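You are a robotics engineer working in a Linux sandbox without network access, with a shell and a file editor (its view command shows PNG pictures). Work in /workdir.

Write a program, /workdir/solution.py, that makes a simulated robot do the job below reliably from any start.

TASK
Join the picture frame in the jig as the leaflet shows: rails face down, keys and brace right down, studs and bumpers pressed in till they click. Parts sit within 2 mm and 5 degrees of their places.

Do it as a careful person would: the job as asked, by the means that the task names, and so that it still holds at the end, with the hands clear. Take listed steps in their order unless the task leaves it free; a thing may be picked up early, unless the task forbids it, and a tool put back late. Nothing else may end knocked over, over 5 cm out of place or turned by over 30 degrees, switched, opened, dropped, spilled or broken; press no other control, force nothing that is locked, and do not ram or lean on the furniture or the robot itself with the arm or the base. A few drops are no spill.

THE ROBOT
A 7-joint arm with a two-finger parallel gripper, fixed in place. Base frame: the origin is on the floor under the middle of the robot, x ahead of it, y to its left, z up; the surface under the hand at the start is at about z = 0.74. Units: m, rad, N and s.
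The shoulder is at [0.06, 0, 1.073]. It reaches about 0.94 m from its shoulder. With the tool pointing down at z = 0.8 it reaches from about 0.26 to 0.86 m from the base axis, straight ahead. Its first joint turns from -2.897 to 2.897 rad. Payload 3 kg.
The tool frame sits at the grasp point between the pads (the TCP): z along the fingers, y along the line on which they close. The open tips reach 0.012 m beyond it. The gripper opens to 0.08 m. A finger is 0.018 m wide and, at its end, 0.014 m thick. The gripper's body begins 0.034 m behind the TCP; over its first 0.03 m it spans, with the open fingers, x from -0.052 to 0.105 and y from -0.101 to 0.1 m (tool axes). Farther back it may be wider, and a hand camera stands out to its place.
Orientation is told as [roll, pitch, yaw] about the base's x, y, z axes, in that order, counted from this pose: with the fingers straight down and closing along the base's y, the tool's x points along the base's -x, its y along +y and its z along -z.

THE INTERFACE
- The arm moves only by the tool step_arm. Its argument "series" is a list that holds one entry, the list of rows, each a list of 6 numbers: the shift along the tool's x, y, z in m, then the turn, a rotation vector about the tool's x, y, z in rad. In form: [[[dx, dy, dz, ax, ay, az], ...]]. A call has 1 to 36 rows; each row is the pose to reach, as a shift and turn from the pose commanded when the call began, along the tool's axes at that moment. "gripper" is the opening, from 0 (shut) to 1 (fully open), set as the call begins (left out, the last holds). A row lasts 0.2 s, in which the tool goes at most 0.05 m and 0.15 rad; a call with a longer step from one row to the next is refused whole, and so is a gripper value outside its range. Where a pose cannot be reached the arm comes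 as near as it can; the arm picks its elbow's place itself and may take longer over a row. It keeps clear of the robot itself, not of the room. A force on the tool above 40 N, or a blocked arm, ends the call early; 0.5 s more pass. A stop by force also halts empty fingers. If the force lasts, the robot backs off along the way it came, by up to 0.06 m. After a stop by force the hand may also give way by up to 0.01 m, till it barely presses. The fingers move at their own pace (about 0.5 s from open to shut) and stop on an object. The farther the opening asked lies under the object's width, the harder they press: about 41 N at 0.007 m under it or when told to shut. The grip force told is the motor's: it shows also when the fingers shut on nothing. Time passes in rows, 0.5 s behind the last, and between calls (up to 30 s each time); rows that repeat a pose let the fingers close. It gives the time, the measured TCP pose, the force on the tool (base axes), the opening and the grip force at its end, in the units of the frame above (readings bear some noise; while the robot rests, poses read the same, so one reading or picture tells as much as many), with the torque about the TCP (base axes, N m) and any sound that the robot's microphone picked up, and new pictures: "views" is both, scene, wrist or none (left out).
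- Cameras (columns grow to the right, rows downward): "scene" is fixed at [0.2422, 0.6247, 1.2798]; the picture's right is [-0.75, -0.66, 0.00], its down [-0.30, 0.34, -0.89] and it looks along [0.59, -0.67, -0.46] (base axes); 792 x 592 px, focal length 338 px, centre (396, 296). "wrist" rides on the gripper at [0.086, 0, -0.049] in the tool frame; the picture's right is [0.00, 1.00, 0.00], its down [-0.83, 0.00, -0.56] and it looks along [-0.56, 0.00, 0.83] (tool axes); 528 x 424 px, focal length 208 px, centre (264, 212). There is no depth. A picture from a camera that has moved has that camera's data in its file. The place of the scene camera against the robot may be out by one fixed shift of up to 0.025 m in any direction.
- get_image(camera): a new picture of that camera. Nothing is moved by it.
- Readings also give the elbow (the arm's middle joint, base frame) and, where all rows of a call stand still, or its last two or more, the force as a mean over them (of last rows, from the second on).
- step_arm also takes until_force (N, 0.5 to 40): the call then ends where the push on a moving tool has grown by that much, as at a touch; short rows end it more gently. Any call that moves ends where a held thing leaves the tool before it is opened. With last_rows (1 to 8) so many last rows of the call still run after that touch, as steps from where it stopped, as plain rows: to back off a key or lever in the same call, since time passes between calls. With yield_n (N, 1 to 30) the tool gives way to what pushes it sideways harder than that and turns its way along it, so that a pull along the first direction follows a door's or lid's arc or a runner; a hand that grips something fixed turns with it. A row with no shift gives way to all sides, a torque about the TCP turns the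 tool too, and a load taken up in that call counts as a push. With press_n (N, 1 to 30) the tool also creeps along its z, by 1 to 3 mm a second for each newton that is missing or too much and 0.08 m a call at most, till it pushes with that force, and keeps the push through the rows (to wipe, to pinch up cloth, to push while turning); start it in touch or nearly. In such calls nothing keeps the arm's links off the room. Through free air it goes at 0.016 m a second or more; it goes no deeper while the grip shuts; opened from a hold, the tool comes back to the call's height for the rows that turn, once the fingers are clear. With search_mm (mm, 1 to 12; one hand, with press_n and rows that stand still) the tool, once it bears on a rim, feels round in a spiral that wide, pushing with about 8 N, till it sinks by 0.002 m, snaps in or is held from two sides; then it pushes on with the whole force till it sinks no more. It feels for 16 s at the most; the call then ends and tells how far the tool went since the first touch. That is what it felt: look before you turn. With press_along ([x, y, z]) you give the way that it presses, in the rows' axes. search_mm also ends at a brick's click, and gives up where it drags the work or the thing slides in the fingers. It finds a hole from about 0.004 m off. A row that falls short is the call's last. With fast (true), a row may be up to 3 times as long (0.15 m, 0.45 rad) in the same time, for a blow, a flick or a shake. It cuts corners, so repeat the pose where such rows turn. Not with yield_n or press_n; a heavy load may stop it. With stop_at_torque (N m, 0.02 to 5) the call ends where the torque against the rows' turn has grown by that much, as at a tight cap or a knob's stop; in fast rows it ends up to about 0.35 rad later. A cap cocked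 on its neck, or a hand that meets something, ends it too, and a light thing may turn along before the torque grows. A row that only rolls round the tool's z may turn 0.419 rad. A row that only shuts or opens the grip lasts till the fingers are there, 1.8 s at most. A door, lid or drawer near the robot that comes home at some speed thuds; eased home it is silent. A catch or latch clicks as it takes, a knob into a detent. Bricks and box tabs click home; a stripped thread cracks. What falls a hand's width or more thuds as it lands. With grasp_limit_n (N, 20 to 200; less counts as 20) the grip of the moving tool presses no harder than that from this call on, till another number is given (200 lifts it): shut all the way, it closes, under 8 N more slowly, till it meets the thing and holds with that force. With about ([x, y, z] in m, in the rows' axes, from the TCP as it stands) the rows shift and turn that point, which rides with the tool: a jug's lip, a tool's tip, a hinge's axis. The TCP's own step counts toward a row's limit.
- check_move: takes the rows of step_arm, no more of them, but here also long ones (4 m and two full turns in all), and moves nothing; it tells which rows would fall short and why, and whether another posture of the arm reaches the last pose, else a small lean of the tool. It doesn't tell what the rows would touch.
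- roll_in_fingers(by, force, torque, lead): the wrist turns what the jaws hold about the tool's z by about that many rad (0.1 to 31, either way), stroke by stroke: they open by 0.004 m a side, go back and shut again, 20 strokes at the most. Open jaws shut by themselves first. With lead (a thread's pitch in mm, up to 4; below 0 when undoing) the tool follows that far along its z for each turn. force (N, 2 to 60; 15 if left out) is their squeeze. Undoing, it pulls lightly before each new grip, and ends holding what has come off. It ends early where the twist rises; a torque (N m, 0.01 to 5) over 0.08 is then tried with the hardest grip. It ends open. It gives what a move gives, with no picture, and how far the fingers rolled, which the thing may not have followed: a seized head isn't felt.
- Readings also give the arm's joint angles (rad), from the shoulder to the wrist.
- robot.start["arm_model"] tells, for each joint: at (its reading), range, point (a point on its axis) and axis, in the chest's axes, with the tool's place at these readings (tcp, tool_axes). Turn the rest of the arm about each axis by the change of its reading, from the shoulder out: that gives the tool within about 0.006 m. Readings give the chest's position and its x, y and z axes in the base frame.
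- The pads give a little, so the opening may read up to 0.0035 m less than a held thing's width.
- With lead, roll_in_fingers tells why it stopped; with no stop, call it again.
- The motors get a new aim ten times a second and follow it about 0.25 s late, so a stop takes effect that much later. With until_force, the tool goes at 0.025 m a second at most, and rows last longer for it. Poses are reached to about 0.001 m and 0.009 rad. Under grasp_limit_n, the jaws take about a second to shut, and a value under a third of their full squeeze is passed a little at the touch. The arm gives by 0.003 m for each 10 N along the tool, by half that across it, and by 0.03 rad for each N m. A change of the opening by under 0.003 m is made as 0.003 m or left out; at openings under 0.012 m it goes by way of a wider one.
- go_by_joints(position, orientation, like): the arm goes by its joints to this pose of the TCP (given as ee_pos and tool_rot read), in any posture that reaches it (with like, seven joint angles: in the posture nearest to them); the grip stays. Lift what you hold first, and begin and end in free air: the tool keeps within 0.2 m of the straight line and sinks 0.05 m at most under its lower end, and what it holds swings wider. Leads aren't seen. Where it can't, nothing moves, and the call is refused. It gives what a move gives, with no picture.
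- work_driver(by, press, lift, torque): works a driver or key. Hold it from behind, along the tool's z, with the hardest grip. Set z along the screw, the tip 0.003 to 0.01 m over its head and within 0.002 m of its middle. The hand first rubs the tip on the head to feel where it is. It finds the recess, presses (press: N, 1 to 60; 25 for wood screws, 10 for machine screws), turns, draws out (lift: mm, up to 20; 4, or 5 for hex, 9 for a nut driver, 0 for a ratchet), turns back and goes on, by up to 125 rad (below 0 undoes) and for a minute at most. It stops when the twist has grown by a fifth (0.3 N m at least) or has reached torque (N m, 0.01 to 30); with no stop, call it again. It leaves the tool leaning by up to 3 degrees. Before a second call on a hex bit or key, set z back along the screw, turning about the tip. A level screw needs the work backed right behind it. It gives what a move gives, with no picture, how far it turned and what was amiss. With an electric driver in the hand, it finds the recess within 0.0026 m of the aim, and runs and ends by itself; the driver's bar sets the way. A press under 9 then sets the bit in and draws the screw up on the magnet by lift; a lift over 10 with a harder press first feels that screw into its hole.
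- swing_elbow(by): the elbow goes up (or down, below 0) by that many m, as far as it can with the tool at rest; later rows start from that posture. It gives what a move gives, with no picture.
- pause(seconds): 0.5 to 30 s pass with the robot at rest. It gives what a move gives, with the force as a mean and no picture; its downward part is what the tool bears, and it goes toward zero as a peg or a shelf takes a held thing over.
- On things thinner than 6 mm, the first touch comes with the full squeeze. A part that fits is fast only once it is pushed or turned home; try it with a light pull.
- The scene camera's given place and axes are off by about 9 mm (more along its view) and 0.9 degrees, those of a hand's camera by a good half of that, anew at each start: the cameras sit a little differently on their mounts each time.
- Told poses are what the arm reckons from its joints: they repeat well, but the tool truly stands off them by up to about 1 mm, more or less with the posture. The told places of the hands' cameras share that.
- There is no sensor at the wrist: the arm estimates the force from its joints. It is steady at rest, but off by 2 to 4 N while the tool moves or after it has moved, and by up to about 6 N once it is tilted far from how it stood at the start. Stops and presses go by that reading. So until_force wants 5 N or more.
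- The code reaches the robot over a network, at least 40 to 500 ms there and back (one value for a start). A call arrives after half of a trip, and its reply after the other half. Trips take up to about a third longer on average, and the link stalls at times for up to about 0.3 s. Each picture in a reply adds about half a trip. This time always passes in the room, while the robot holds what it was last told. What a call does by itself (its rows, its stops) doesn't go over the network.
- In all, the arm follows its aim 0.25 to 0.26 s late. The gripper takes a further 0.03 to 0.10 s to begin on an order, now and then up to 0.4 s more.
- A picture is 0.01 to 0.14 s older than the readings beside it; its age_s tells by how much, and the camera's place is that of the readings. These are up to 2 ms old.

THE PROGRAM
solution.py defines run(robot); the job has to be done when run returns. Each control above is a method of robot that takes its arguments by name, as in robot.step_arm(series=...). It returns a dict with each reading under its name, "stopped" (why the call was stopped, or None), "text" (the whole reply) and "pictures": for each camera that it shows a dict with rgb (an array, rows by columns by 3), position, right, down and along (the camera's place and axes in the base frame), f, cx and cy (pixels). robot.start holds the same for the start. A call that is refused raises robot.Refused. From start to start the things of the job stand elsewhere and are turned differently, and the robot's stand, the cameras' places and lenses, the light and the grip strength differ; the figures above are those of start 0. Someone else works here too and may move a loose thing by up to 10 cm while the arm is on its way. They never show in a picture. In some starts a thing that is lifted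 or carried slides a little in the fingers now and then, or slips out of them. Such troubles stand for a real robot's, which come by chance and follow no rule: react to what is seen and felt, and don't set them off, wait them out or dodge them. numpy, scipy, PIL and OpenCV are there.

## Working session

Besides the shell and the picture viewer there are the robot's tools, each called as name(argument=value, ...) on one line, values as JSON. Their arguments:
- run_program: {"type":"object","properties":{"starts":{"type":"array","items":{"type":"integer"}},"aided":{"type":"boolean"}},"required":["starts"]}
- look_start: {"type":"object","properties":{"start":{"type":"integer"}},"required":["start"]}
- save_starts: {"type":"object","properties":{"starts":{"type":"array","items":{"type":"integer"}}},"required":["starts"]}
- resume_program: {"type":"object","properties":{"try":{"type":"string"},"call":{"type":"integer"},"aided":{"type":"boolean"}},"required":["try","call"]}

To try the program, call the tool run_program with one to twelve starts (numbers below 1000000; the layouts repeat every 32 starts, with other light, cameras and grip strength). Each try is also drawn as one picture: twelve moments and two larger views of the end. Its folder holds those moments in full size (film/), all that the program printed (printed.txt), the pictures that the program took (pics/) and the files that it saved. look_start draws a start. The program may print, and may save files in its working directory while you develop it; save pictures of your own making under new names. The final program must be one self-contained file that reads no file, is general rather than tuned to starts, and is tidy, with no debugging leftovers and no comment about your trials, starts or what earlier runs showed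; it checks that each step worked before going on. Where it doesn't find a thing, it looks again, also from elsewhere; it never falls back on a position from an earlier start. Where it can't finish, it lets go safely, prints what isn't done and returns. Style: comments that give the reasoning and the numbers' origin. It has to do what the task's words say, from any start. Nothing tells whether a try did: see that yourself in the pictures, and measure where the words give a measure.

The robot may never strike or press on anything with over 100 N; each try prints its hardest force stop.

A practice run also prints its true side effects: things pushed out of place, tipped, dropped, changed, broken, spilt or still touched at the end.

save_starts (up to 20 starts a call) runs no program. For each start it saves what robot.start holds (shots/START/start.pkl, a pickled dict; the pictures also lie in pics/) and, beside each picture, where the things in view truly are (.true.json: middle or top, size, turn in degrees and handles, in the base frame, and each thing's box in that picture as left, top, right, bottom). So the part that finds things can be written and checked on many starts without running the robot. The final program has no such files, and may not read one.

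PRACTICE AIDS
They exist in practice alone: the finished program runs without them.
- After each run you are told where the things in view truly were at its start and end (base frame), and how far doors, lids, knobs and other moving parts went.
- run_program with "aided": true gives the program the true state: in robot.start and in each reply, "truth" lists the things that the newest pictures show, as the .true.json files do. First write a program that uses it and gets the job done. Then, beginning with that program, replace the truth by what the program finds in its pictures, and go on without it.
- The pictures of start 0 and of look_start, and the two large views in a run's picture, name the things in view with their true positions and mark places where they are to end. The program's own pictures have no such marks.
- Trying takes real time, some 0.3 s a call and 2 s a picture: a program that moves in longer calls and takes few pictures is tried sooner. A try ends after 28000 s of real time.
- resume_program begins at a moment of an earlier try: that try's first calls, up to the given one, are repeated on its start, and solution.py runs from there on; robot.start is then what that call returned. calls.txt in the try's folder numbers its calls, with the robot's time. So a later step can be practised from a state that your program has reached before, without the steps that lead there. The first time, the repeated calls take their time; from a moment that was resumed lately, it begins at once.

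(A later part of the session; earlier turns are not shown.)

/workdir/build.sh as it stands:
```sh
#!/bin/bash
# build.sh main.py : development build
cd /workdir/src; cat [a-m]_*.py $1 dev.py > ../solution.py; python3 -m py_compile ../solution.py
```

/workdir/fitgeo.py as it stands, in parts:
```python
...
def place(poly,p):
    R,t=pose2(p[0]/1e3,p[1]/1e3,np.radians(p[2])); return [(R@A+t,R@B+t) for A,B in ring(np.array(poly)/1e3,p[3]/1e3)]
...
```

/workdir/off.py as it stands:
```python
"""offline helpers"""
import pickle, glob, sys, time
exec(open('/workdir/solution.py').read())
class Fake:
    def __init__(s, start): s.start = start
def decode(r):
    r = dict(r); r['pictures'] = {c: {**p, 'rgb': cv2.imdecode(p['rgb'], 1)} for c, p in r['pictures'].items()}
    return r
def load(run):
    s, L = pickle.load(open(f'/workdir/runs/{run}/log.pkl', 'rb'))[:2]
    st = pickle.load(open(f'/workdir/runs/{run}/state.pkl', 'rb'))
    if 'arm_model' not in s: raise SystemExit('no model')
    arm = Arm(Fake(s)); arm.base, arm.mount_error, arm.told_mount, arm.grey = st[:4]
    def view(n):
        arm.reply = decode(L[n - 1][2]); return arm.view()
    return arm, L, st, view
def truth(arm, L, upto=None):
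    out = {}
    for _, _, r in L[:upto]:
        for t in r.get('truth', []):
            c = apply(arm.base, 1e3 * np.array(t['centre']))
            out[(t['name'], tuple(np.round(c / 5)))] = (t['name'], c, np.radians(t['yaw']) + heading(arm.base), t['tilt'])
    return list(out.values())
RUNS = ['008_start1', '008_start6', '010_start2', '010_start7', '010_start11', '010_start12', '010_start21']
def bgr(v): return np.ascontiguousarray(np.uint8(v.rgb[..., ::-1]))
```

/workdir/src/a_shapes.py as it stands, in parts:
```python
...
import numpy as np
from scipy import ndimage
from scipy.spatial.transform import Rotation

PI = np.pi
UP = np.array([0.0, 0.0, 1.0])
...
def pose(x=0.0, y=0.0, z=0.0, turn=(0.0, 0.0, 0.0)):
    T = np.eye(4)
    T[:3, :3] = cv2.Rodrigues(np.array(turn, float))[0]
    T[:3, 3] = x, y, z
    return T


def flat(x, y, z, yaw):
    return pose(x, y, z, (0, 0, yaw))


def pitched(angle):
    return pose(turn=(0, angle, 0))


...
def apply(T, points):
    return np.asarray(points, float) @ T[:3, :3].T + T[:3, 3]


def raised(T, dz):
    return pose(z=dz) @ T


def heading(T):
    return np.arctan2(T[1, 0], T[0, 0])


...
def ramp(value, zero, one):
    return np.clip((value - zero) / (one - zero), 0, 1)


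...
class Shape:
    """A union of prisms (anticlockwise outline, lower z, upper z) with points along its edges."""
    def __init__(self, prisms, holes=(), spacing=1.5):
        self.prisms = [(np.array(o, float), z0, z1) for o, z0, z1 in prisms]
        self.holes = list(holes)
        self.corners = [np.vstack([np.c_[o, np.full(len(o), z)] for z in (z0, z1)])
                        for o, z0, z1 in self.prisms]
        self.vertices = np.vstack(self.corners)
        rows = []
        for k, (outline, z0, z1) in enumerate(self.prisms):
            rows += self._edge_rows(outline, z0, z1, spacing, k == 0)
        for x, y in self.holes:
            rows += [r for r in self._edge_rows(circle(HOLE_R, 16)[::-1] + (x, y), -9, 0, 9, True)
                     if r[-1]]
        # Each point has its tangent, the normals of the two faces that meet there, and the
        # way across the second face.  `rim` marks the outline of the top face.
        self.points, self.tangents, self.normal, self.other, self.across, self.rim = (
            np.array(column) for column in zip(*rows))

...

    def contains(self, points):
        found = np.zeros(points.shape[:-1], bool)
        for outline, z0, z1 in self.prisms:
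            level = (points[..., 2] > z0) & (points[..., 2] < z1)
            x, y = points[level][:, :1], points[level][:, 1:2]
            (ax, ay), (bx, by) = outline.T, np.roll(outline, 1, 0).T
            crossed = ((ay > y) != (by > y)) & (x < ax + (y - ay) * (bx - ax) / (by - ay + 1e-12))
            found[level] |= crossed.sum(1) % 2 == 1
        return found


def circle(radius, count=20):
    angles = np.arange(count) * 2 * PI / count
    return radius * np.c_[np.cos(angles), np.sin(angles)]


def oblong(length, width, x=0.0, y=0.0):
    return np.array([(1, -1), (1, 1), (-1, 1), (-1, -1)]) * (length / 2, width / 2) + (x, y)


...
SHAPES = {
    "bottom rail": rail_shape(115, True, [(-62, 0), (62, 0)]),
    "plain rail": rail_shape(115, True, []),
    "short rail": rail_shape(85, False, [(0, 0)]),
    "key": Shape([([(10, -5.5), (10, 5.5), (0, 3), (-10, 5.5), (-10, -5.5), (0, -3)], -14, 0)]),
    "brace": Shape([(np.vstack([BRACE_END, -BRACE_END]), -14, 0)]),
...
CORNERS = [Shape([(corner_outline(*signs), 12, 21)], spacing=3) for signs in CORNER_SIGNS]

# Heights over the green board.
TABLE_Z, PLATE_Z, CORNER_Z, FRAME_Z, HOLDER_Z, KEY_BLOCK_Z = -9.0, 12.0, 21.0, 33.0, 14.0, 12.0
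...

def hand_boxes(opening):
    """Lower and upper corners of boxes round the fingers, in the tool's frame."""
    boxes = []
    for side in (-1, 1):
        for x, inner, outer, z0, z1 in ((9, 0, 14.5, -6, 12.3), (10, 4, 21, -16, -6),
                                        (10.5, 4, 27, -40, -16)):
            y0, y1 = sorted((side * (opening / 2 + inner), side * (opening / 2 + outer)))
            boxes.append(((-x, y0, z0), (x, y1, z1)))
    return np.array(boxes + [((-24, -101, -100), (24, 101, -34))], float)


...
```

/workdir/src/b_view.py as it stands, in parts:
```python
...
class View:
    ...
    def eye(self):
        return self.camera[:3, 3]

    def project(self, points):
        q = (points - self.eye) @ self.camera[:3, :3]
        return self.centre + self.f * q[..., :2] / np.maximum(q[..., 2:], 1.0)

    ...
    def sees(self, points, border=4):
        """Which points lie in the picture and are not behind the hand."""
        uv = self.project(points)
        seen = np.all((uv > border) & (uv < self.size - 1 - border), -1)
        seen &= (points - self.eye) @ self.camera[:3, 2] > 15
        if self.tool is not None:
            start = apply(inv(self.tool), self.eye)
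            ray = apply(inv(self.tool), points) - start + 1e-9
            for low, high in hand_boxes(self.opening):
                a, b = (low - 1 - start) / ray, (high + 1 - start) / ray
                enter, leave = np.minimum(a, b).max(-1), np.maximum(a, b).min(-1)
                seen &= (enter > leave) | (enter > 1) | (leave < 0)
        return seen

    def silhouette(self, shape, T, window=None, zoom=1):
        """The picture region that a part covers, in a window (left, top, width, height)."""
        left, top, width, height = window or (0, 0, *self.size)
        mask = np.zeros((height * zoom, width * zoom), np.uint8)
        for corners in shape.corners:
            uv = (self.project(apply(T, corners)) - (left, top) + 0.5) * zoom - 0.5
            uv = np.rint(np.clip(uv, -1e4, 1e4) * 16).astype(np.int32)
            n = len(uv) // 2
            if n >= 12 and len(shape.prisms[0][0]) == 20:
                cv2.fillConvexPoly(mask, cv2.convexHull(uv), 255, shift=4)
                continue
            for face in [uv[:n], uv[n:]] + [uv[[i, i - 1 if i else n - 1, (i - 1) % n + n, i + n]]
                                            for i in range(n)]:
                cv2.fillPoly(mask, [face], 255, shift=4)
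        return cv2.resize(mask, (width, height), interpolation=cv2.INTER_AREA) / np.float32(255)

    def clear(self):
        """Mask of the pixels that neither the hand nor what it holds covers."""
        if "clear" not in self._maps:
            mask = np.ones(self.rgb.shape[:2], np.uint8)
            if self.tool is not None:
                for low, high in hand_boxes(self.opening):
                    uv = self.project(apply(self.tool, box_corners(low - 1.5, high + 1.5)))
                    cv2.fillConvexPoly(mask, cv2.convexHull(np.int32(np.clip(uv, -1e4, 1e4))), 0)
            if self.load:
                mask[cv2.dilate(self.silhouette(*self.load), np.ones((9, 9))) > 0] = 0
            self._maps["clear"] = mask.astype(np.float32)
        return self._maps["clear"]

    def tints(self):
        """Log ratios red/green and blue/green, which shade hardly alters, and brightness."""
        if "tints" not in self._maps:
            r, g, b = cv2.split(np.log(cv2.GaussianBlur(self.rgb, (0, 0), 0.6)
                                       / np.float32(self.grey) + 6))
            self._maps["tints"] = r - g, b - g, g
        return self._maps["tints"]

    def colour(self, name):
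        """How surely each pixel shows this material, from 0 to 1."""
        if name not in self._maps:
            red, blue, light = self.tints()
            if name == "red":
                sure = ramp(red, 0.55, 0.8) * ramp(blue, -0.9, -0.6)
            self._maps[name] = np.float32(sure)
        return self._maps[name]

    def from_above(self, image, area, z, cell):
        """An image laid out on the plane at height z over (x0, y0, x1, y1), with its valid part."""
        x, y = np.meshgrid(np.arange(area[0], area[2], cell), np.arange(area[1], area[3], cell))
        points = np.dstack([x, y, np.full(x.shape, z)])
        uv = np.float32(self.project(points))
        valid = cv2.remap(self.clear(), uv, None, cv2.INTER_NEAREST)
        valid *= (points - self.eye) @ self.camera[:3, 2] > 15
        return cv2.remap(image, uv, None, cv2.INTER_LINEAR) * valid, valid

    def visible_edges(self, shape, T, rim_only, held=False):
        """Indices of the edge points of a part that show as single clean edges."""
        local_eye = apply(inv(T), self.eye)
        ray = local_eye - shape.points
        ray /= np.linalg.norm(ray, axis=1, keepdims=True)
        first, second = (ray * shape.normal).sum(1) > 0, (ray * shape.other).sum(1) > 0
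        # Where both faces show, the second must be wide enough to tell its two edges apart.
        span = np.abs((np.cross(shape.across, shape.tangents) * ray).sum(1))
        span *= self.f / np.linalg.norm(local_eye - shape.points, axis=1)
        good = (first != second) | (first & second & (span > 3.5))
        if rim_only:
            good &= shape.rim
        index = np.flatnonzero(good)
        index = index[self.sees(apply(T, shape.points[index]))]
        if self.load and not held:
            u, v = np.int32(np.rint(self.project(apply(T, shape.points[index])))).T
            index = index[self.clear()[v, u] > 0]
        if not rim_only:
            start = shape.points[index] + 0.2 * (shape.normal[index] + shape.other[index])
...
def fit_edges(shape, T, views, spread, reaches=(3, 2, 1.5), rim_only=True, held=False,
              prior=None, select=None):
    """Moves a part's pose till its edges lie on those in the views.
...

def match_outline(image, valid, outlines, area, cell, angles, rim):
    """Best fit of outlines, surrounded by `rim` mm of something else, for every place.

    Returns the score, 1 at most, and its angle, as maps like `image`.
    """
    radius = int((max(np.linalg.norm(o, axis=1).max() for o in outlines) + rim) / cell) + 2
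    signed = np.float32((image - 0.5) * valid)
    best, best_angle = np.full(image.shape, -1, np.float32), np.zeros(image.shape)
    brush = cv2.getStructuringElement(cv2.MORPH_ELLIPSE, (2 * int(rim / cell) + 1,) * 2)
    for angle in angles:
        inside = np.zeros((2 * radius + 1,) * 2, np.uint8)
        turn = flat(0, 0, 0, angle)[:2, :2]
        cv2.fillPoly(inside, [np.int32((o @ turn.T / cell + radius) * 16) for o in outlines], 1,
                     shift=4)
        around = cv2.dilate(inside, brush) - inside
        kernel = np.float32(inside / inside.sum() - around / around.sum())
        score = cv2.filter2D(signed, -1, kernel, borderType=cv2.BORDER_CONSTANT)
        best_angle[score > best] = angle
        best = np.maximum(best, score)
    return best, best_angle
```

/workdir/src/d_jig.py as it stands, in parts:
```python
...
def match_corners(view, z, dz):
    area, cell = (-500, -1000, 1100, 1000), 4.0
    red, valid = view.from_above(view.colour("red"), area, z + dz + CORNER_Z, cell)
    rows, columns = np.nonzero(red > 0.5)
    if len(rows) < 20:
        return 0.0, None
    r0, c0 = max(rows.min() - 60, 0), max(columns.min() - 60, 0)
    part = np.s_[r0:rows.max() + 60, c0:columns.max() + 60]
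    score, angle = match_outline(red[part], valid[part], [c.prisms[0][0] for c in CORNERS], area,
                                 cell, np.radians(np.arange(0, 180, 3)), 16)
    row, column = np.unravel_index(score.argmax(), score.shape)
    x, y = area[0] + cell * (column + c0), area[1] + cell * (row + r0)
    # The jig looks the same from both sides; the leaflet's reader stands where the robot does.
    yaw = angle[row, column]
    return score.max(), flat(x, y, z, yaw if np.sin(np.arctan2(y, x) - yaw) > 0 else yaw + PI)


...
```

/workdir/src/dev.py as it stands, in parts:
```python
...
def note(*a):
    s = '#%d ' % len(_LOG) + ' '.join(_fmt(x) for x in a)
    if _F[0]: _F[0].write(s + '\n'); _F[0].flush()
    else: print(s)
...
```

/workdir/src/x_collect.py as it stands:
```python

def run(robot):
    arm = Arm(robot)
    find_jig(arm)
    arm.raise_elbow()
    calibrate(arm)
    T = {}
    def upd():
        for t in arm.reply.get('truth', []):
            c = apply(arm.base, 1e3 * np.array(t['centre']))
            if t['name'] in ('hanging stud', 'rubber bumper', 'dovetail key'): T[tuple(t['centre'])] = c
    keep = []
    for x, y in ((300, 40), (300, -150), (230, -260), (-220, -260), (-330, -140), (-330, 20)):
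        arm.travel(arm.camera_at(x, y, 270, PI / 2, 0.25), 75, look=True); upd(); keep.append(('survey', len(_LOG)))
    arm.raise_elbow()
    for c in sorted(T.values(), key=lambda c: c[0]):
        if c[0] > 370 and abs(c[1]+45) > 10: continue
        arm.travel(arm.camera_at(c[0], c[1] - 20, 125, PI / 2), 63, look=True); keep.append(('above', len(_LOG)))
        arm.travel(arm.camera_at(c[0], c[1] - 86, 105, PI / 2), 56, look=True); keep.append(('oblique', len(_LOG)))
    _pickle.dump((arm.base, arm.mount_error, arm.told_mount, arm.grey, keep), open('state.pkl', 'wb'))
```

View /tmp/m.png

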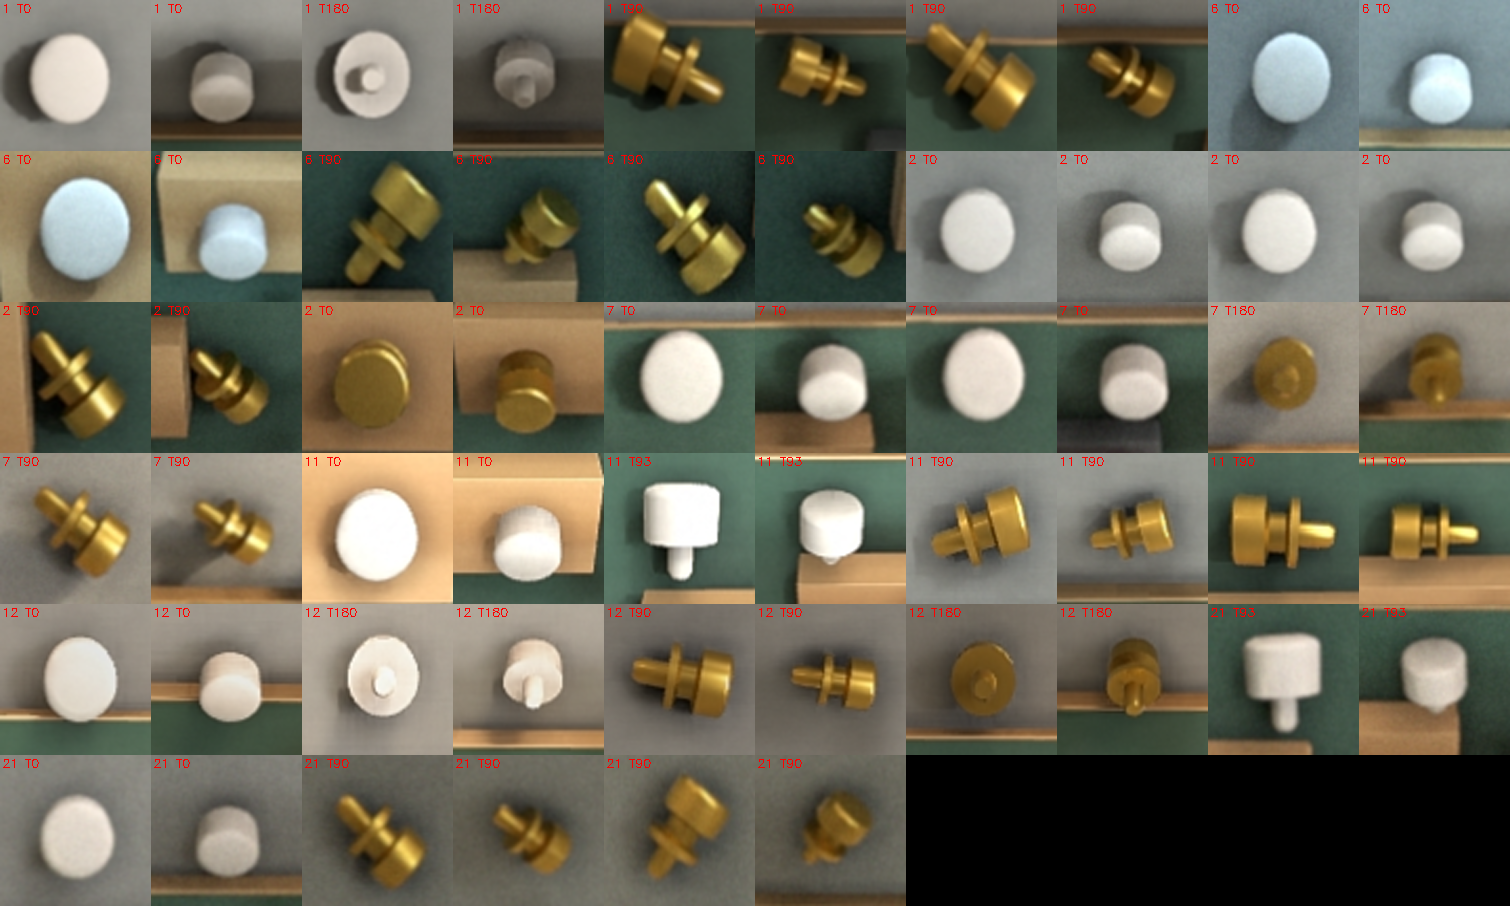

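```bash
cd /workdir && python3 - <<'E'
s=open('src/a_shapes.py').read()
s=s.replace('''from scipy import ndimage
''','''from scipy import ndimage, optimize
''')
s=s.replace('''        self.vertices = np.vstack(self.corners)
''','''        self.vertices = np.vstack(self.corners)
        self.low, self.high = self.vertices.min(0), self.vertices.max(0)
        self.middle = np.array([0, 0, (self.low[2] + self.high[2]) / 2])
        self.round = len(self.prisms[0][0]) == len(circle(1))
''')
s=s.replace('''    def contains(self, points):''','''    def paint(self, mask, k, uv):
        """Fills the region that prism k covers, given its corners' places in the mask."""
        uv, n = np.rint(np.clip(uv, -1e4, 1e4) * 16).astype(np.int32), len(self.prisms[k][0])
        if self.round:
            faces = [cv2.convexHull(uv)]
        else:
            faces = [uv[:n], uv[n:]] + [uv[[i, (i + 1) % n, (i + 1) % n + n, i + n]] for i in range(n)]
        for face in faces:
            cv2.fillPoly(mask, [face], 255, shift=4)
        return mask

    def contains(self, points):''')
i=s.index('# Heights over the green board.')
j=s.index('def hand_boxes')
s=s[:i]+'''MATERIAL = {"key": "yellow", "stud": "yellow", "bumper": "white"}

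# Heights over the green board.
TABLE_Z, PLATE_Z, CORNER_Z, FRAME_Z, HOLDER_Z = -9.0, 12.0, 21.0, 33.0, 14.0
BOARD = Shape([(oblong(880, 330, 0, 20), TABLE_Z, 0)], spacing=99)
PLATE = Shape([(oblong(270, 210), 0, PLATE_Z)], spacing=99)
# The two holders for studs and bumpers, and the block for the keys.
BLOCKS = Shape([(oblong(90, 36, 235, -90), 0, HOLDER_Z), (oblong(90, 36, -240, -90), 0, HOLDER_Z),
                (oblong(60, 190, 385, -20), 0, 12)], spacing=99)
HOLDER_HOLES = [(210, -90), (260, -90), (-215, -90), (-265, -90)]
# The leaflet is a wedge behind the jig: y of its foot, half its width, its slope, its height.
LEAFLET_Y, LEAFLET_X, LEAFLET_SLOPE, LEAFLET_Z = 192.0, 210.0, 1.4, 256.0
LEAFLET = np.array([(side * LEAFLET_X, y, z) for side in (-1, 1) for y, z in
                    ((LEAFLET_Y, TABLE_Z), (390, TABLE_Z), (380, LEAFLET_Z))])


'''+s[j:]
open('src/a_shapes.py','w').write(s)

s=open('src/b_view.py').read()
i=s.index('        for corners in shape.corners:\n            uv = (self.project')
j=s.index('        return cv2.resize(mask')
s=s[:i]+'''        for k, corners in enumerate(shape.corners):
            shape.paint(mask, k, (self.project(apply(T, corners)) - (left, top) + 0.5) * zoom - 0.5)
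'''+s[j:]
i=s.index('    def silhouette'); j=s.index('    def clear')
s=s[:i]+'''    def silhouette(self, shape, T):
        """Mask of the picture region that a part covers."""
        mask = np.zeros(self.rgb.shape[:2], np.uint8)
        for k, corners in enumerate(shape.corners):
            corners = apply(T, corners)
            if np.any((corners - self.eye) @ self.camera[:3, 2] > 15):
                shape.paint(mask, k, self.project(corners))
        return mask

'''+s[j:]
s=s.replace('''                sure = ramp(red, 0.55, 0.8) * ramp(blue, -0.9, -0.6)
            self._maps[name] = np.float32(sure)
        return self._maps[name]
''','''                sure = ramp(red, 0.55, 0.8) * ramp(blue, -0.9, -0.6)
            elif name == "wood":
                sure = ramp(red - blue, 0.25, 0.42) * ramp(red, 0.65, 0.5) * ramp(blue, -0.9, -0.7)
            elif name == "yellow":
                sure = ramp(blue, -0.55, -0.75) * ramp(red, 0.8, 0.6)
            else:
                sure = ramp(red, -0.1, -0.03) * ramp(red - blue, 0.4, 0.28)
            self._maps[name] = np.float32(sure)
        return self._maps[name]

    def bright_spots(self):
        """White things on the grey table differ from it only in being lighter than around."""
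        light = self.tints()[2]
        width = 2 * int(16 * self.f / self.eye[2]) + 1
        above = cv2.morphologyEx(light, cv2.MORPH_TOPHAT, np.ones((width, width), np.uint8))
        return np.float32(ramp(above, 0.04, 0.2)) * self.colour("white")

    def edge_distances(self):
        """For each of eight edge directions, every pixel's distance to the nearest such edge."""
        if "edges" not in self._maps:
            image = np.log(cv2.GaussianBlur(self.rgb, (0, 0), 0.9) + 25)
            dx, dy = (cv2.Sobel(image, -1, *way, scale=1000 / 8) for way in ((1, 0), (0, 1)))
            strongest = np.argmax(dx ** 2 + dy ** 2, 2)[..., None]
            dx, dy = (np.take_along_axis(d, strongest, 2)[..., 0] for d in (dx, dy))
            edges = cv2.Canny(np.int16(dx), np.int16(dy), 13, 24, L2gradient=True) > 0
            angle = np.arctan2(dy, dx)
            self._maps["edges"] = np.array([cv2.distanceTransform(
                np.uint8(~edges | (np.abs(np.sin(angle - k * PI / 8)) > 0.42)), cv2.DIST_L2, 3)
                for k in range(8)])
        return self._maps["edges"]
''')
s=s.replace('''        return cv2.remap(image, uv, None, cv2.INTER_LINEAR) * valid, valid
''','''        return cv2.remap(image, uv, None, cv2.INTER_LINEAR) * valid, valid

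    def edge_normals(self, points, tangents):
        along = self.project(points + 0.1 * tangents) - self.project(points)
        return along[:, ::-1] * (1, -1) / (np.linalg.norm(along, axis=1, keepdims=True) + 1e-12)
''')
s=s.replace('''        uv = self.project(points)
        along = self.project(points + 0.1 * tangents) - uv
        along /= np.linalg.norm(along, axis=1, keepdims=True) + 1e-12
        normal = along[:, ::-1] * (1, -1)
''','''        uv, normal = self.project(points), self.edge_normals(points, tangents)
        along = normal[:, ::-1] * (-1, 1)
''')
s=s.replace('''def match_outline(image, valid, outlines, area, cell, angles, rim):''','''def likeness(name, T, views, shifts=((0, 0, 0),), blur=1.3, held=False):
    """How well the views show a part at a pose, for each of some shifts of it: 1 at best.

    Its edges have to lie within about `blur` pixels of edges in the pictures, with its
    material inside its outline and not outside.
    """
    shape, shifts = SHAPES[name], np.array(shifts, float)
    total, count = np.zeros(len(shifts)), 20.0 / max(len(shape.points), 200) ** 0.5
    for view in views:
        index = view.visible_edges(shape, T, False, held)
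        if len(index) < 3:
            continue
        points = apply(T, shape.points[index])
        normal = view.edge_normals(points, shape.tangents[index] @ T[:3, :3].T)
        uv = view.project(points + shifts[:, None])

        def pixels(offset):
            return tuple(np.int32(np.clip(uv + offset + 0.5, 0, view.size - 1)).T[::-1])

        way = np.int32(np.rint(np.arctan2(normal[:, 1], normal[:, 0]) * 8 / PI)) % 8
        fit = np.exp(-0.5 * (view.edge_distances()[(way[:, None], *pixels(0))] / blur) ** 2)
        material, cover = view.colour(MATERIAL.get(name, "wood")), view.silhouette(shape, T)
        for offset in (2.5 * normal, -2.5 * normal):
            u, v = np.int32(np.clip(view.project(points) + offset + 0.5, 0, view.size - 1)).T
            shown, inside = material[pixels(offset)], cover[v, u, None] > 0
            # Grey table or more wood may well lie beside a part, but hardly more yellow.
            fit -= np.where(inside, 0.4 * (1 - shown), 0.4 * shown * (MATERIAL.get(name) == "yellow"))
        total += fit.sum(0)
        count += len(index)
    return total / count


def match_outline(image, valid, outlines, cell, angles, rim):''')
open('src/b_view.py','w').write(s)
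s=open('src/d_jig.py').read()
s=s.replace('''for c in CORNERS], area,
                                 cell, np''','''for c in CORNERS],
                                 cell, np''')
open('src/d_jig.py','w').write(s)
E
cat > src/e_find.py <<'E'


# ---------------------------------------------------------------- finding the parts

WORK_AREA = (-680, -420, 620, 420)


class Part:
    def __init__(self, name, T, score=1.0):
        self.name, self.shape, self.pose, self.score = name, SHAPES[name], T, score

    @property
    def middle(self):
        return apply(self.pose, self.shape.middle)


class Relief:
    """Height map of the fixed things and of some parts, a cell a millimetre."""

    def __init__(self, parts):
        x0, y0, x1, y1 = WORK_AREA
        self.origin = np.array([x0, y0])
        self.top = np.full((y1 - y0, x1 - x0), TABLE_Z, np.float32)
        self._grown = {}
        for shape in [BOARD, PLATE, BLOCKS] + CORNERS:
            self._add(shape, np.eye(4))
        for part in parts:
            self._add(part.shape, part.pose)

    def _add(self, shape, T):
        for k, corners in enumerate(shape.corners):
            corners = apply(T, corners) - (*self.origin, 0)
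            left, top = np.maximum(np.int32(corners[:, :2].min(0)) - 1, 0)
            right, bottom = np.maximum(np.int32(corners[:, :2].max(0)) + 3, 0)
            window = self.top[top:bottom, left:right]
            if not window.size:
                continue
            covered = shape.paint(np.zeros(window.shape, np.uint8), k, corners[:, :2] - (left, top))
            x, y, height = corners[corners[:, 2].argmax()]
            if abs(T[2, 2]) > 0.8:
                v, u = np.indices(window.shape)
                height = np.minimum(height, height - ((u + left - x) * T[0, 2]
                                                      + (v + top - y) * T[1, 2]) / T[2, 2])
            np.maximum(window, height, out=window, where=covered > 0, casting="unsafe")

    def height(self, points, margin=0):
        """The greatest height within `margin` of each point."""
        if margin not in self._grown:
            brush = cv2.getStructuringElement(cv2.MORPH_ELLIPSE, (2 * margin + 1,) * 2)
            self._grown[margin] = cv2.dilate(self.top, brush)
        cells = np.clip(np.rint(points[..., :2] - self.origin), 0, np.array(self.top.shape[::-1]) - 1)
        return self._grown[margin][np.int32(cells[..., 1]), np.int32(cells[..., 0])]

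    def lay(self, shape, T, off_centre=0.0):
        """The pose in which a bar comes to rest if it is let down level: its weight lowest."""
        grid = np.array(list(itertools.product(*(
            np.linspace(a + 1, b - 1, n) for a, b, n in zip(shape.low, shape.high, (58, 7, 4))))))
        points = apply(T, grid[shape.contains(grid)])
        middle = apply(T, shape.middle + (off_centre, 0, 0))
        under = apply(T, shape.vertices)[:, 2].min()
        lift = self.height(points) - under
        low = points[:, 2] < under + 1.5
        arms = np.c_[np.ones(len(points)), points[:, :2] - middle[:2]]
        z, gx, gy = optimize.linprog([1, 0, 0], -arms[low], -lift[low],
                                     bounds=[(None, None), (-0.3, 0.3), (-0.3, 0.3)]).x
        return pose(*middle + z * UP, (gy, -gx, 0)) @ pose(*-middle) @ T


def resting(name, x, y, z, yaw, attitude):
    """Pose of a part, turned by `attitude` from its proper way up, on level ground at z."""
    shape = SHAPES[name]
    T = flat(x, y, 0, yaw) @ attitude @ pose(*-shape.middle)
    return raised(T, z - apply(T, shape.vertices)[:, 2].min())


UPRIGHT, LYING, ON_SIDE, UPSIDE_DOWN = np.eye(4), pitched(-PI / 2), pose(turn=(PI / 2, 0, 0)), pitched(PI)


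def shifts_within(reach, step, axes=((1, 0, 0), (0, 1, 0))):
    steps = np.arange(-int(reach / step), int(reach / step) + 1) * step
    return np.array(list(itertools.product(steps, steps))) @ np.array(axes, float)


def best_fit(guesses, views, reach, count=4):
    """The likeliest among (name, pose) guesses, each tried within `reach` and then refined."""
    scale = np.mean([view.eye[2] / view.f for view in views])
    shifts, tried = shifts_within(reach, max(2 * scale, reach / 8)), []
    for name, T in guesses:
        scores = likeness(name, T, views, shifts, blur=2.2)
        tried.append((scores.max(), name, pose(*shifts[scores.argmax()]) @ T))
    parts = []
    for _, name, T in sorted(tried, key=lambda t: -t[0])[:count]:
        T = refine(name, T, views)
        parts.append(Part(name, T, likeness(name, T, views)[0]))
    note("  fit", [(p.name[:3], round(p.score, 2), round(p.pose[2, 2], 1)) for p in parts])  #D
    return max(parts, key=lambda part: part.score)


def refine(name, T, views):
    """A resting part's pose is free on the ground; its height and lean are nearly known."""
    upward = np.abs(T[2, :3]) > 0.7
    leaning = np.abs(T[2, :3]).max() < 0.9995
    shift = np.where(upward, 2.0 if leaning else 0.5, 3.0)
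    turn = np.where(upward, 0.15, 0.04 if leaning else 0.004)
    if SHAPES[name].round:
        turn[2] = 1e-4
    return fit_edges(SHAPES[name], T, views, np.r_[shift, turn], (4, 2.5, 1.5, 1.5), False)[0]


def locate_bar(names, x, y, yaw, views, relief, reach):
    """A rail or the brace about there, either way round."""
    name, guesses = names[0], []
    for turn in (0, PI)[:1 if name == "brace" else 2]:
        level = resting(name, x, y, 0, yaw + turn, UPRIGHT)
        # Over an edge a bar may have tipped either way.
        lays = [relief.lay(SHAPES[name], level, off) for off in (-reach, reach)]
        for T in lays[:1 if np.allclose(*lays, atol=0.01) else 2]:
            guesses += [(name, T @ flat(0, 0, 0, a)) for a in np.arange(-2, 3) * reach / 400]
    part = best_fit(guesses, views, reach)
    if len(names) > 1:
        part.name = "bottom rail" if has_holes(part.pose, views) else "plain rail"
        part.shape = SHAPES[part.name]
    return part


def has_holes(T, views):
    """Whether a long rail shows dark spots where the bottom rail has its holes."""
    darkness = []
    for view, hole in itertools.product(views, SHAPES["bottom rail"].holes):
        points = apply(T, np.c_[np.vstack([circle(1.5, 8), circle(8, 8)]) + hole, np.zeros(16)])
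        if view.sees(points).all():
            u, v = np.int32(view.project(points) + 0.5).T
            light = view.tints()[2][v, u]
            darkness.append(np.median(light[8:]) - light[:8].mean())
    note("  holes", np.array(darkness))  #D
    return len(darkness) > 0 and np.mean(darkness) > 0.2


def locate_small(names, x, y, views, relief, reach):
    """A key, stud or bumper about there, whichever way up."""
    guesses = []
    around = relief.height(shifts_within(reach, reach / 2) + (x, y, 0))
    for name, z in itertools.product(names, np.unique(np.round(around))):
        if name == "key":
            ways = [(a, yaw) for a in (UPRIGHT, ON_SIDE, LYING) for yaw in np.arange(12) * PI / 12]
        else:
            ways = [(UPRIGHT, 0), (UPSIDE_DOWN, 0)] + [(LYING, yaw) for yaw in np.arange(20) * PI / 10]
        guesses += [(name, resting(name, x, y, z, yaw, attitude)) for attitude, yaw in ways]
    for name, hole in itertools.product(set(names) - {"key"}, HOLDER_HOLES):
        if np.hypot(x - hole[0], y - hole[1]) < reach + 4:
            guesses.append((name, resting(name, *hole, HOLDER_Z - 9, 0, UPRIGHT)))
    return best_fit(guesses, views, reach, 6)


def seen_from_above(views, images, z, cell, known):
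    """The mean of the views' images on a plane, without what the known things cover.

    Steep views count most, since they show things of any height at their true place.
    """
    x, y = np.meshgrid(np.arange(WORK_AREA[0], WORK_AREA[2], cell),
                       np.arange(WORK_AREA[1], WORK_AREA[3], cell))
    total, weight = 0, 0
    for view, image in zip(views, images):
        hidden = sum(np.float32(view.silhouette(*thing)) for thing in known) + np.zeros(image.shape)
        cv2.fillConvexPoly(hidden, cv2.convexHull(np.int32(view.project(LEAFLET).clip(-1e4, 1e4))), 1)
        hidden = np.float32(cv2.dilate(hidden, np.ones((3, 3))) > 0)
        laid, valid = view.from_above(image, WORK_AREA, z, cell)
        valid *= 1 - view.from_above(hidden, WORK_AREA, z, cell)[0]
        slant = np.hypot(x - view.eye[0], y - view.eye[1]) / view.eye[2]
        valid = valid * (slant < 1.5) / (1 + slant ** 2) ** 3
        total, weight = total + laid * valid, weight + valid
    return np.float32(total / (weight + 1e-6)), np.float32(weight > 0.01)


def peaks(score, cell, least, spacing, count):
    """Places (x, y, row, column) of the highest separate maxima of a map of the work area."""
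    score, found = score.copy(), []
    while len(found) < count and score.max() > least:
        row, column = np.unravel_index(score.argmax(), score.shape)
        found.append((WORK_AREA[0] + cell * column, WORK_AREA[1] + cell * row, row, column))
        cv2.circle(score, (int(column), int(row)), int(spacing / cell), -1, -1)
    return found


def nearest_views(views, x, y, count=3):
    point = np.array([[x, y, 10.0]])
    seeing = [view for view in views if view.sees(point, 10)[0]] or views
    return sorted(seeing, key=lambda view: np.linalg.norm(view.eye - point))[:count]


def find_parts(views, wanted, known):
    """Looks for the wanted parts (names, with repeats) in views from high up."""
    wanted, found = list(wanted), []

    def covered():
        return [(part.shape, part.pose) for part in known + found]

    def accept(part, least):
        note("found", part.name, part.middle, np.degrees(heading(part.pose)), "up %.2f" % part.pose[2, 2], part.score, part.score > least)  #D
        if part.score > least and part.name in wanted:
            wanted.remove(part.name)
            found.append(part)
            return True
        return False

    # Longest first, as a short outline would also match a piece of a longer part.
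    for names in (("plain rail", "bottom rail"), ("short rail",), ("brace",)):
        for _ in range(sum(name in names for name in wanted)):
            wood, valid = seen_from_above(views, [view.colour("wood") for view in views], 16, 3.0,
                                          covered() + [(BLOCKS, np.eye(4))])
            score, angle = match_outline(wood, valid, [SHAPES[names[0]].prisms[0][0]], 3.0,
                                         np.radians(np.arange(0, 180 if "brace" in names else 360, 4)), 9)
            for x, y, row, column in peaks(score, 3.0, 0.2, 25, 4):
                if accept(locate_bar(names, x, y, angle[row, column], nearest_views(views, x, y),
                                     Relief(known + found), 10), 0.4):
                    break
    relief = Relief(known + found)
    for names in (("key", "stud"), ("bumper",)):
        if not any(name in wanted for name in names):
            continue
        images = [view.bright_spots() if "bumper" in names else view.colour("yellow") for view in views]
        spots = cv2.GaussianBlur(seen_from_above(views, images, 12, 2.0, covered())[0], (0, 0), 2.5)
        spots -= cv2.GaussianBlur(spots, (0, 0), 8)
        for x, y, row, column in peaks(spots, 2.0, 0.08, 20, 10):
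            if any(name in wanted for name in names):
                note("  spot", x, y, spots[row, column])  #D
                accept(locate_small(names, x, y, nearest_views(views, x, y, 2), relief, 9), 0.4)
    return found
E
./build.sh x_collect.py
cat > t_find.py <<'E'
exec(open('/workdir/off.py').read())
ALL=['bottom rail','plain rail']+['short rail']*2+['key']*4+['brace']+['stud']*2+['bumper']*2
verbose=len(sys.argv)>1
_n=note
if not verbose: note=lambda *a:None
for run in (sys.argv[1:] or RUNS):
    arm,L,st,view=load(run); tr=truth(arm,L)
    views=[view(n) for tag,n in st[4] if tag=='survey']
    t=time.time(); found=find_parts(views,ALL,[]); o=''
    for p in found:
        name,c,yaw,tilt=min(tr,key=lambda t:np.hypot(*(t[1]-p.middle)[:2]))
        d=p.middle-c
        o+=' %s%s(%.2f d%.0f,%.0f T%d/%d)'%(p.name[:3],'' if p.name in name else '!!',p.score,np.hypot(*d[:2]),d[2],np.degrees(np.arccos(p.pose[2,2].clip(-1,1))),tilt)
    print(run,len(found),'%.1fs'%(time.time()-t),o)
E
python3 t_find.py
```

```text
008_start1 12 6.6s  bot(0.68 d3,1 T0/0) pla(0.76 d4,2 T0/0) sho(0.66 d4,2 T0/0) sho(0.80 d4,2 T0/0) bra(0.76 d2,1 T0/0) key(0.72 d2,2 T0/0) key(0.67 d2,1 T0/0) key(0.73 d2,1 T0/0) key(0.72 d2,1 T0/0) stu(0.47 d2,1 T90/90) bum(0.75 d1,1 T0/0) bum(0.73 d1,1 T179/180)
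008_start6 12 6.1s  pla(0.77 d1,2 T0/0) sho(0.77 d1,2 T0/0) sho(0.79 d2,3 T0/0) bra(0.79 d2,2 T0/0) key(0.73 d2,2 T0/0) key(0.79 d2,2 T0/0) key(0.79 d2,2 T0/0) key(0.79 d2,2 T0/0) stu(0.51 d2,2 T90/90) stu(0.49 d2,2 T90/90) bum(0.79 d1,2 T0/0) bum(0.79 d2,2 T0/0)
010_start2 12 5.0s  pla(0.74 d3,1 T0/0) bot(0.70 d3,1 T0/0) sho(0.67 d3,0 T0/0) sho(0.78 d3,1 T0/0) bra(0.83 d0,-0 T0/0) key(0.73 d1,-0 T0/0) key(0.74 d1,-0 T0/0) key(0.78 d1,0 T0/0) key(0.75 d1,0 T0/0) stu(0.76 d1,0 T0/0) bum(0.90 d0,0 T0/0) bum(0.85 d1,1 T0/0)
010_start7 11 6.0s  pla(0.68 d2,0 T0/0) bot(0.71 d2,-1 T0/0) sho(0.78 d2,-0 T0/0) sho(0.74 d3,-0 T0/0) bra(0.67 d2,-1 T0/0) key(0.61 d1,-1 T0/0) key(0.57 d1,-1 T0/0) key(0.63 d1,-0 T0/0) key(0.65 d1,-0 T0/0) bum(0.87 d1,-0 T0/0) bum(0.88 d1,-0 T0/0)
010_start11 11 5.1s  pla(0.76 d3,2 T0/0) bot(0.74 d3,1 T0/0) sho(0.78 d3,2 T0/0) sho(0.74 d3,1 T0/0) bra(0.77 d2,1 T0/0) key(0.78 d2,1 T0/0) key(0.80 d2,1 T0/0) key(0.81 d2,1 T0/0) key(0.81 d1,1 T0/0) bum(0.77 d1,1 T90/93) bum(0.92 d1,1 T0/0)
010_start12 11 5.4s  bot(0.69 d2,1 T0/0) pla(0.73 d2,1 T0/0) sho(0.74 d2,1 T0/0) sho(0.82 d2,1 T0/0) bra(0.80 d1,1 T0/0) key(0.76 d1,1 T0/0) key(0.80 d0,0 T0/0) key(0.80 d1,1 T0/0) key(0.79 d1,1 T0/0) bum(0.88 d2,1 T0/0) bum(0.76 d2,1 T179/180)
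010_start21 12 5.5s  bot(0.64 d4,1 T0/0) pla(0.66 d2,1 T0/0) sho(0.70 d2,1 T0/0) sho(0.79 d2,1 T0/0) bra(0.69 d1,1 T0/0) key(0.77 d3,-1 T0/0) key(0.69 d2,-1 T0/0) key(0.77 d2,-0 T0/0) key(0.72 d2,-1 T0/0) stu(0.47 d4,3 T0/90) bum(0.68 d1,1 T90/93) bum(0.88 d1,1 T0/0)
```

```bash
cd /workdir && python3 t_find.py 008_start6 | head -24 | cut -c1-200; python3 t_find.py 010_start7 | grep -A30 "brace" | grep -B2 -E "False" | cut -c1-200
cat > t_close.py <<'E'
exec(open('/workdir/off.py').read())
_n=note; fits=[]
note=lambda *a: fits.append(a)
tiles=[]
def overlay(v,name,T,size=72,zoom=2.1):
    sh=SHAPES[name]; c=v.project(apply(T,sh.middle))
    im=cv2.getRectSubPix(bgr(v),(size,size),tuple(c)); im=cv2.resize(im,None,fx=zoom,fy=zoom,interpolation=cv2.INTER_CUBIC)
    for p in (v.project(apply(T,sh.points[v.visible_edges(sh,T,False)]))-c+size/2)*zoom-0.5: 
        if 0<=p[0]<len(im)-1 and 0<=p[1]<len(im)-1: im[int(p[1]+.5),int(p[0]+.5)]=(255,0,255)
    return im
for run in RUNS:
    arm,L,st,view=load(run); tr=truth(arm,L)
    K=[n for tag,n in st[4] if tag!='survey']; rel=Relief([])
    for a,b in zip(K[::2],K[1::2]):
        vs=[view(a),view(b)]
        aim=vs[1].eye[:2]+(0,86)
        name,c,yaw,tilt=min(tr,key=lambda t:np.hypot(*(t[1][:2]-aim)))
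        names=('bumper',) if 'bump' in name else ('key','stud')
        t=time.time(); p=locate_small(names,c[0]+3,c[1]-2,vs,rel,7)
        print(run[9:],name,'T',tilt,'->',p.name,'%.2f T%d'%(p.score,np.degrees(np.arccos(p.pose[2,2].clip(-1,1)))),np.round(p.middle-c,1),'%.1fs'%(time.time()-t),[(a,float(b),float(c)) for a,b,c in fits[-1][1]][:4])
        if 'key' not in name: tiles+= [overlay(v,p.name,p.pose) for v in vs]
while len(tiles)%10: tiles.append(tiles[0]*0)
cv2.imwrite('/tmp/m.png',np.vstack([np.hstack(tiles[i:i+10]) for i in range(0,len(tiles),10)]))
E
python3 t_close.py
```

```text
#0   fit [('pla', np.float64(0.77), np.float64(1.0)) ('pla', np.float64(0.77), np.float64(1.0)) ('pla', np.float64(0.77), np.float64(1.0)) ('pla', np.float64(0.77), np.float64(1.0))]
#0   holes [ 0.    0.    0.02 -0.    0.03 -0.  ]
#0 found plain rail [-323.44   19.61   10.33] 89.96 up 1.00 0.77 True
#0   fit [('pla', np.float64(0.02), np.float64(1.0)) ('pla', np.float64(0.03), np.float64(1.0)) ('pla', np.float64(0.03), np.float64(1.0)) ('pla', np.float64(0.03), np.float64(1.0))]
#0   holes [-0.02 -0.   -0.02  0.01]
#0 found plain rail [302.87 163.19  10.7 ] 55.58 up 1.00 0.03 False
#0   fit [('pla', np.float64(-0.0), np.float64(1.0)) ('pla', np.float64(-0.0), np.float64(1.0)) ('pla', np.float64(-0.02), np.float64(1.0)) ('pla', np.float64(-0.04), np.float64(1.0))]
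#0   holes [ 0.01 -0.02  0.02 -0.02]
#0 found plain rail [267.4  119.59  10.33] 52.76 up 1.00 -0.00 False
#0   fit [('pla', np.float64(0.05), np.float64(1.0)) ('pla', np.float64(0.01), np.float64(1.0)) ('pla', np.float64(0.0), np.float64(1.0)) ('pla', np.float64(0.01), np.float64(1.0))]
#0   holes [-0.02  0.01 -0.03 -0.03]
#0 found plain rail [301.08 167.98  10.02] 56.53 up 1.00 0.05 False
#0   fit [('pla', np.float64(0.2), np.float64(1.0)) ('pla', np.float64(0.18), np.float64(1.0)) ('pla', np.float64(0.22), np.float64(1.0)) ('pla', np.float64(0.22), np.float64(1.0))]
#0   holes [ 0.07 -0.01  0.16 -0.02 -0.  ]
#0 found plain rail [-247.76   76.46   10.6 ] -89.69 up 1.00 0.22 False
#0   fit [('sho', np.float64(0.26), np.float64(1.0)) ('sho', np.float64(0.23), np.float64(1.0)) ('sho', np.float64(0.26), np.float64(1.0)) ('sho', np.float64(0.25), np.float64(1.0))]
#0 found short rail [284.54 139.16  10.37] 57.97 up 1.00 0.26 False
#0   fit [('sho', np.float64(0.09), np.float64(1.0)) ('sho', np.float64(0.13), np.float64(1.0)) ('sho', np.float64(0.09), np.float64(1.0)) ('sho', np.float64(0.06), np.float64(1.0))]
#0 found short rail [298.28 158.95  10.21] 53.77 up 1.00 0.13 False
#0   fit [('sho', np.float64(0.23), np.float64(1.0)) ('sho', np.float64(0.23), np.float64(1.0)) ('sho', np.float64(0.24), np.float64(1.0)) ('sho', np.float64(0.23), np.float64(1.0))]
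#0 found short rail [285.08 137.35  10.44] 56.36 up 1.00 0.24 False
#0   fit [('sho', np.float64(0.77), np.float64(1.0)) ('sho', np.float64(0.77), np.float64(1.0)) ('sho', np.float64(0.77), np.float64(1.0)) ('sho', np.float64(0.77), np.float64(1.0))]
#0 found short rail [-248.49   59.64   10.44] 90.02 up 1.00 0.77 True
#0   fit [('sho', np.float64(0.26), np.float64(1.0)) ('sho', np.float64(0.23), np.float64(1.0)) ('sho', np.float64(0.26), np.float64(1.0)) ('sho', np.float64(0.25), np.float64(1.0))]
#0   spot 266.00 -176.00 0.32
#0   fit [('key', np.float64(0.27), np.float64(1.0)) ('key', np.float64(0.29), np.float64(0.0)) ('key', np.float64(0.3), np.float64(1.0)) ('key', np.float64(0.17), np.float64(-0.0)) ('key', np.float64
#0 found key [ 269.65 -178.07   -2.07] 155.33 up 1.00 0.30 False
1 rubber bumper T 0 -> bumper 0.85 T0 [1.3 0.3 0.6] 0.2s [('bum', 0.85, 1.0), ('bum', 0.29, -0.0), ('bum', 0.34, -1.0), ('bum', 0.33, -0.0)]
1 rubber bumper T 180 -> bumper 0.76 T179 [ 1.2 -0.1  1.6] 0.2s [('bum', 0.76, -1.0), ('bum', 0.65, 1.0), ('bum', 0.45, -0.0), ('bum', 0.41, -0.0)]
1 hanging stud T 90 -> stud 0.51 T89 [ 1.6 -0.9  1. ] 0.3s [('stu', 0.51, 0.0), ('key', 0.32, -0.0), ('key', 0.18, 0.0), ('key', 0.27, 0.0)]
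1 hanging stud T 90 -> stud 0.60 T89 [ 2.  -1.2  1.1] 0.4s [('stu', 0.6, 0.0), ('key', 0.12, 0.0), ('key', 0.18, -0.0), ('key', 0.13, 0.0)]
1 dovetail key T 0 -> key 0.79 T0 [ 1.5 -1.5  1. ] 0.2s [('key', 0.79, 1.0), ('key', 0.5, -0.0), ('key', 0.79, 1.0), ('key', 0.78, 1.0)]
6 rubber bumper T 0 -> bumper 0.82 T0 [-1.8  0.1  1.9] 0.2s [('bum', 0.82, 1.0), ('bum', 0.35, -0.0), ('bum', 0.31, -0.0), ('bum', 0.27, -0.0)]
6 rubber bumper T 0 -> bumper 0.76 T0 [-1.9 -0.   1.6] 0.2s [('bum', 0.76, 1.0), ('bum', 0.46, -1.0), ('bum', 0.26, 0.0), ('bum', 0.3, 1.0)]
6 hanging stud T 90 -> stud 0.63 T89 [-1.6  1.5  1.7] 0.3s [('stu', 0.63, 0.0), ('key', 0.26, -0.0), ('key', 0.12, 0.0), ('key', 0.27, 1.0)]
6 hanging stud T 90 -> stud 0.63 T89 [-1.7  1.   1.7] 0.3s [('stu', 0.63, 0.0), ('stu', 0.61, 0.0), ('key', 0.15, -0.0), ('key', 0.24, 0.0)]
6 dovetail key T 0 -> key 0.82 T0 [-1.6  0.6  1.6] 0.3s [('key', 0.82, 1.0), ('key', 0.56, -0.0), ('key', 0.82, 1.0), ('key', 0.82, 1.0)]
2 rubber bumper T 0 -> bumper 0.86 T0 [0.7 0.  0.3] 0.2s [('bum', 0.86, 1.0), ('bum', 0.36, -1.0), ('bum', 0.34, 0.0), ('bum', 0.32, -0.0)]
2 rubber bumper T 0 -> bumper 0.84 T0 [0.9 0.2 0.2] 0.2s [('bum', 0.84, 1.0), ('bum', 0.39, -0.0), ('bum', 0.35, -1.0), ('bum', 0.38, -0.0)]
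2 hanging stud T 90 -> stud 0.58 T89 [ 1.3  0.8 -0.3] 0.3s [('stu', 0.58, 0.0), ('stu', 0.56, -0.0), ('key', 0.24, 0.0), ('key', 0.21, 1.0)]
2 hanging stud T 0 -> stud 0.63 T0 [ 0.9  0.7 -0.1] 0.3s [('stu', 0.63, 1.0), ('stu', 0.42, -1.0), ('key', 0.38, 0.0), ('key', 0.34, -0.0)]
2 dovetail key T 0 -> key 0.85 T0 [0.9 0.1 0.2] 0.3s [('key', 0.85, 1.0), ('key', 0.61, -0.0), ('key', 0.85, 1.0), ('key', 0.85, 1.0)]
7 rubber bumper T 0 -> bumper 0.76 T0 [-0.6 -1.  -0.8] 0.2s [('bum', 0.76, 1.0), ('bum', 0.25, -0.0), ('bum', 0.24, 0.0), ('bum', 0.24, 0.0)]
7 rubber bumper T 0 -> bumper 0.84 T0 [-0.5 -1.4 -0.6] 0.2s [('bum', 0.84, 1.0), ('bum', 0.32, 0.0), ('bum', 0.27, -0.0), ('bum', 0.25, -0.0)]
7 hanging stud T 180 -> stud 0.59 T179 [-0.5 -0.5  0.2] 0.3s [('stu', 0.59, -1.0), ('key', 0.4, -0.0), ('key', 0.34, 0.0), ('stu', 0.38, 1.0)]
7 hanging stud T 90 -> stud 0.40 T89 [-0.1 -0.5 -0.7] 0.3s [('stu', 0.4, 0.0), ('key', 0.19, -0.0), ('key', 0.1, 1.0), ('key', 0.17, -0.0)]
7 dovetail key T 0 -> key 0.76 T0 [ 0.1 -0.2 -1.3] 0.3s [('key', 0.75, 1.0), ('key', 0.54, 0.0), ('key', 0.75, 1.0), ('key', 0.76, 1.0)]
11 rubber bumper T 0 -> bumper 0.75 T0 [0.1 0.4 0.4] 0.2s [('bum', 0.75, 1.0), ('bum', 0.47, -1.0), ('bum', 0.24, 1.0), ('bum', 0.24, 0.0)]
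11 rubber bumper T 93 -> bumper 0.66 T90 [-0.3  1.   0.6] 0.2s [('bum', 0.66, -0.0), ('bum', 0.46, 1.0), ('bum', 0.39, -0.0), ('bum', 0.38, 0.0)]
11 hanging stud T 90 -> stud 0.55 T90 [0.9 0.9 0.4] 0.3s [('stu', 0.55, -0.0), ('key', 0.37, -0.0), ('key', 0.33, -0.0), ('key', 0.26, 1.0)]
11 hanging stud T 90 -> stud 0.60 T89 [-0.   1.   0.7] 0.3s [('stu', 0.6, 0.0), ('key', 0.32, 0.0), ('key', 0.29, 0.0), ('stu', 0.31, -0.0)]
11 dovetail key T 0 -> key 0.88 T0 [0.3 1.1 0.6] 0.3s [('key', 0.88, 1.0), ('key', 0.59, -0.0), ('key', 0.88, 1.0), ('key', 0.88, 1.0)]
12 rubber bumper T 0 -> bumper 0.83 T0 [-1.2 -0.8  0.7] 0.2s [('bum', 0.83, 1.0), ('bum', 0.38, 0.0), ('bum', 0.36, -1.0), ('bum', 0.33, -0.0)]
12 rubber bumper T 180 -> bumper 0.76 T179 [-1.5 -0.6  1.1] 0.2s [('bum', 0.76, -1.0), ('bum', 0.58, 1.0), ('bum', 0.45, -0.0), ('bum', 0.43, 0.0)]
12 hanging stud T 90 -> stud 0.54 T89 [-0.4 -0.2  0.5] 0.3s [('stu', 0.54, 0.0), ('stu', 0.53, 0.0), ('key', 0.24, -0.0), ('key', 0.14, -0.0)]
12 hanging stud T 180 -> stud 0.72 T179 [-0.4  0.   0.9] 0.3s [('stu', 0.72, -1.0), ('key', 0.46, 0.0), ('key', 0.39, -0.0), ('key', 0.37, 0.0)]
12 dovetail key T 0 -> key 0.86 T0 [-0.7  0.   0.5] 0.3s [('key', 0.86, 1.0), ('key', 0.59, -0.0), ('key', 0.86, 1.0), ('key', 0.86, 1.0)]
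21 rubber bumper T 93 -> bumper 0.65 T90 [-0.1  1.3  0.5] 0.2s [('bum', 0.65, -0.0), ('bum', 0.44, 1.0), ('bum', 0.43, 0.0), ('bum', 0.56, -0.0)]
21 rubber bumper T 0 -> bumper 0.86 T0 [-0.4  0.7  0.2] 0.2s [('bum', 0.86, 1.0), ('bum', 0.39, 0.0), ('bum', 0.35, -0.0), ('bum', 0.32, -0.0)]
21 hanging stud T 90 -> stud 0.52 T89 [ 0.7  1.8 -1.1] 0.3s [('stu', 0.52, 0.0), ('stu', 0.41, 0.0), ('key', 0.18, 1.0), ('key', 0.19, 1.0)]
21 hanging stud T 90 -> stud 0.50 T90 [ 0.1  1.4 -0.5] 0.3s [('stu', 0.5, -0.0), ('key', 0.2, -0.0), ('key', 0.33, 0.0), ('key', 0.25, 1.0)]
21 dovetail key T 0 -> key 0.80 T0 [ 0.2  1.6 -0. ] 0.3s [('key', 0.8, 1.0), ('key', 0.66, -0.0), ('key', 0.8, 1.0), ('key', 0.76, 1.0)]
```

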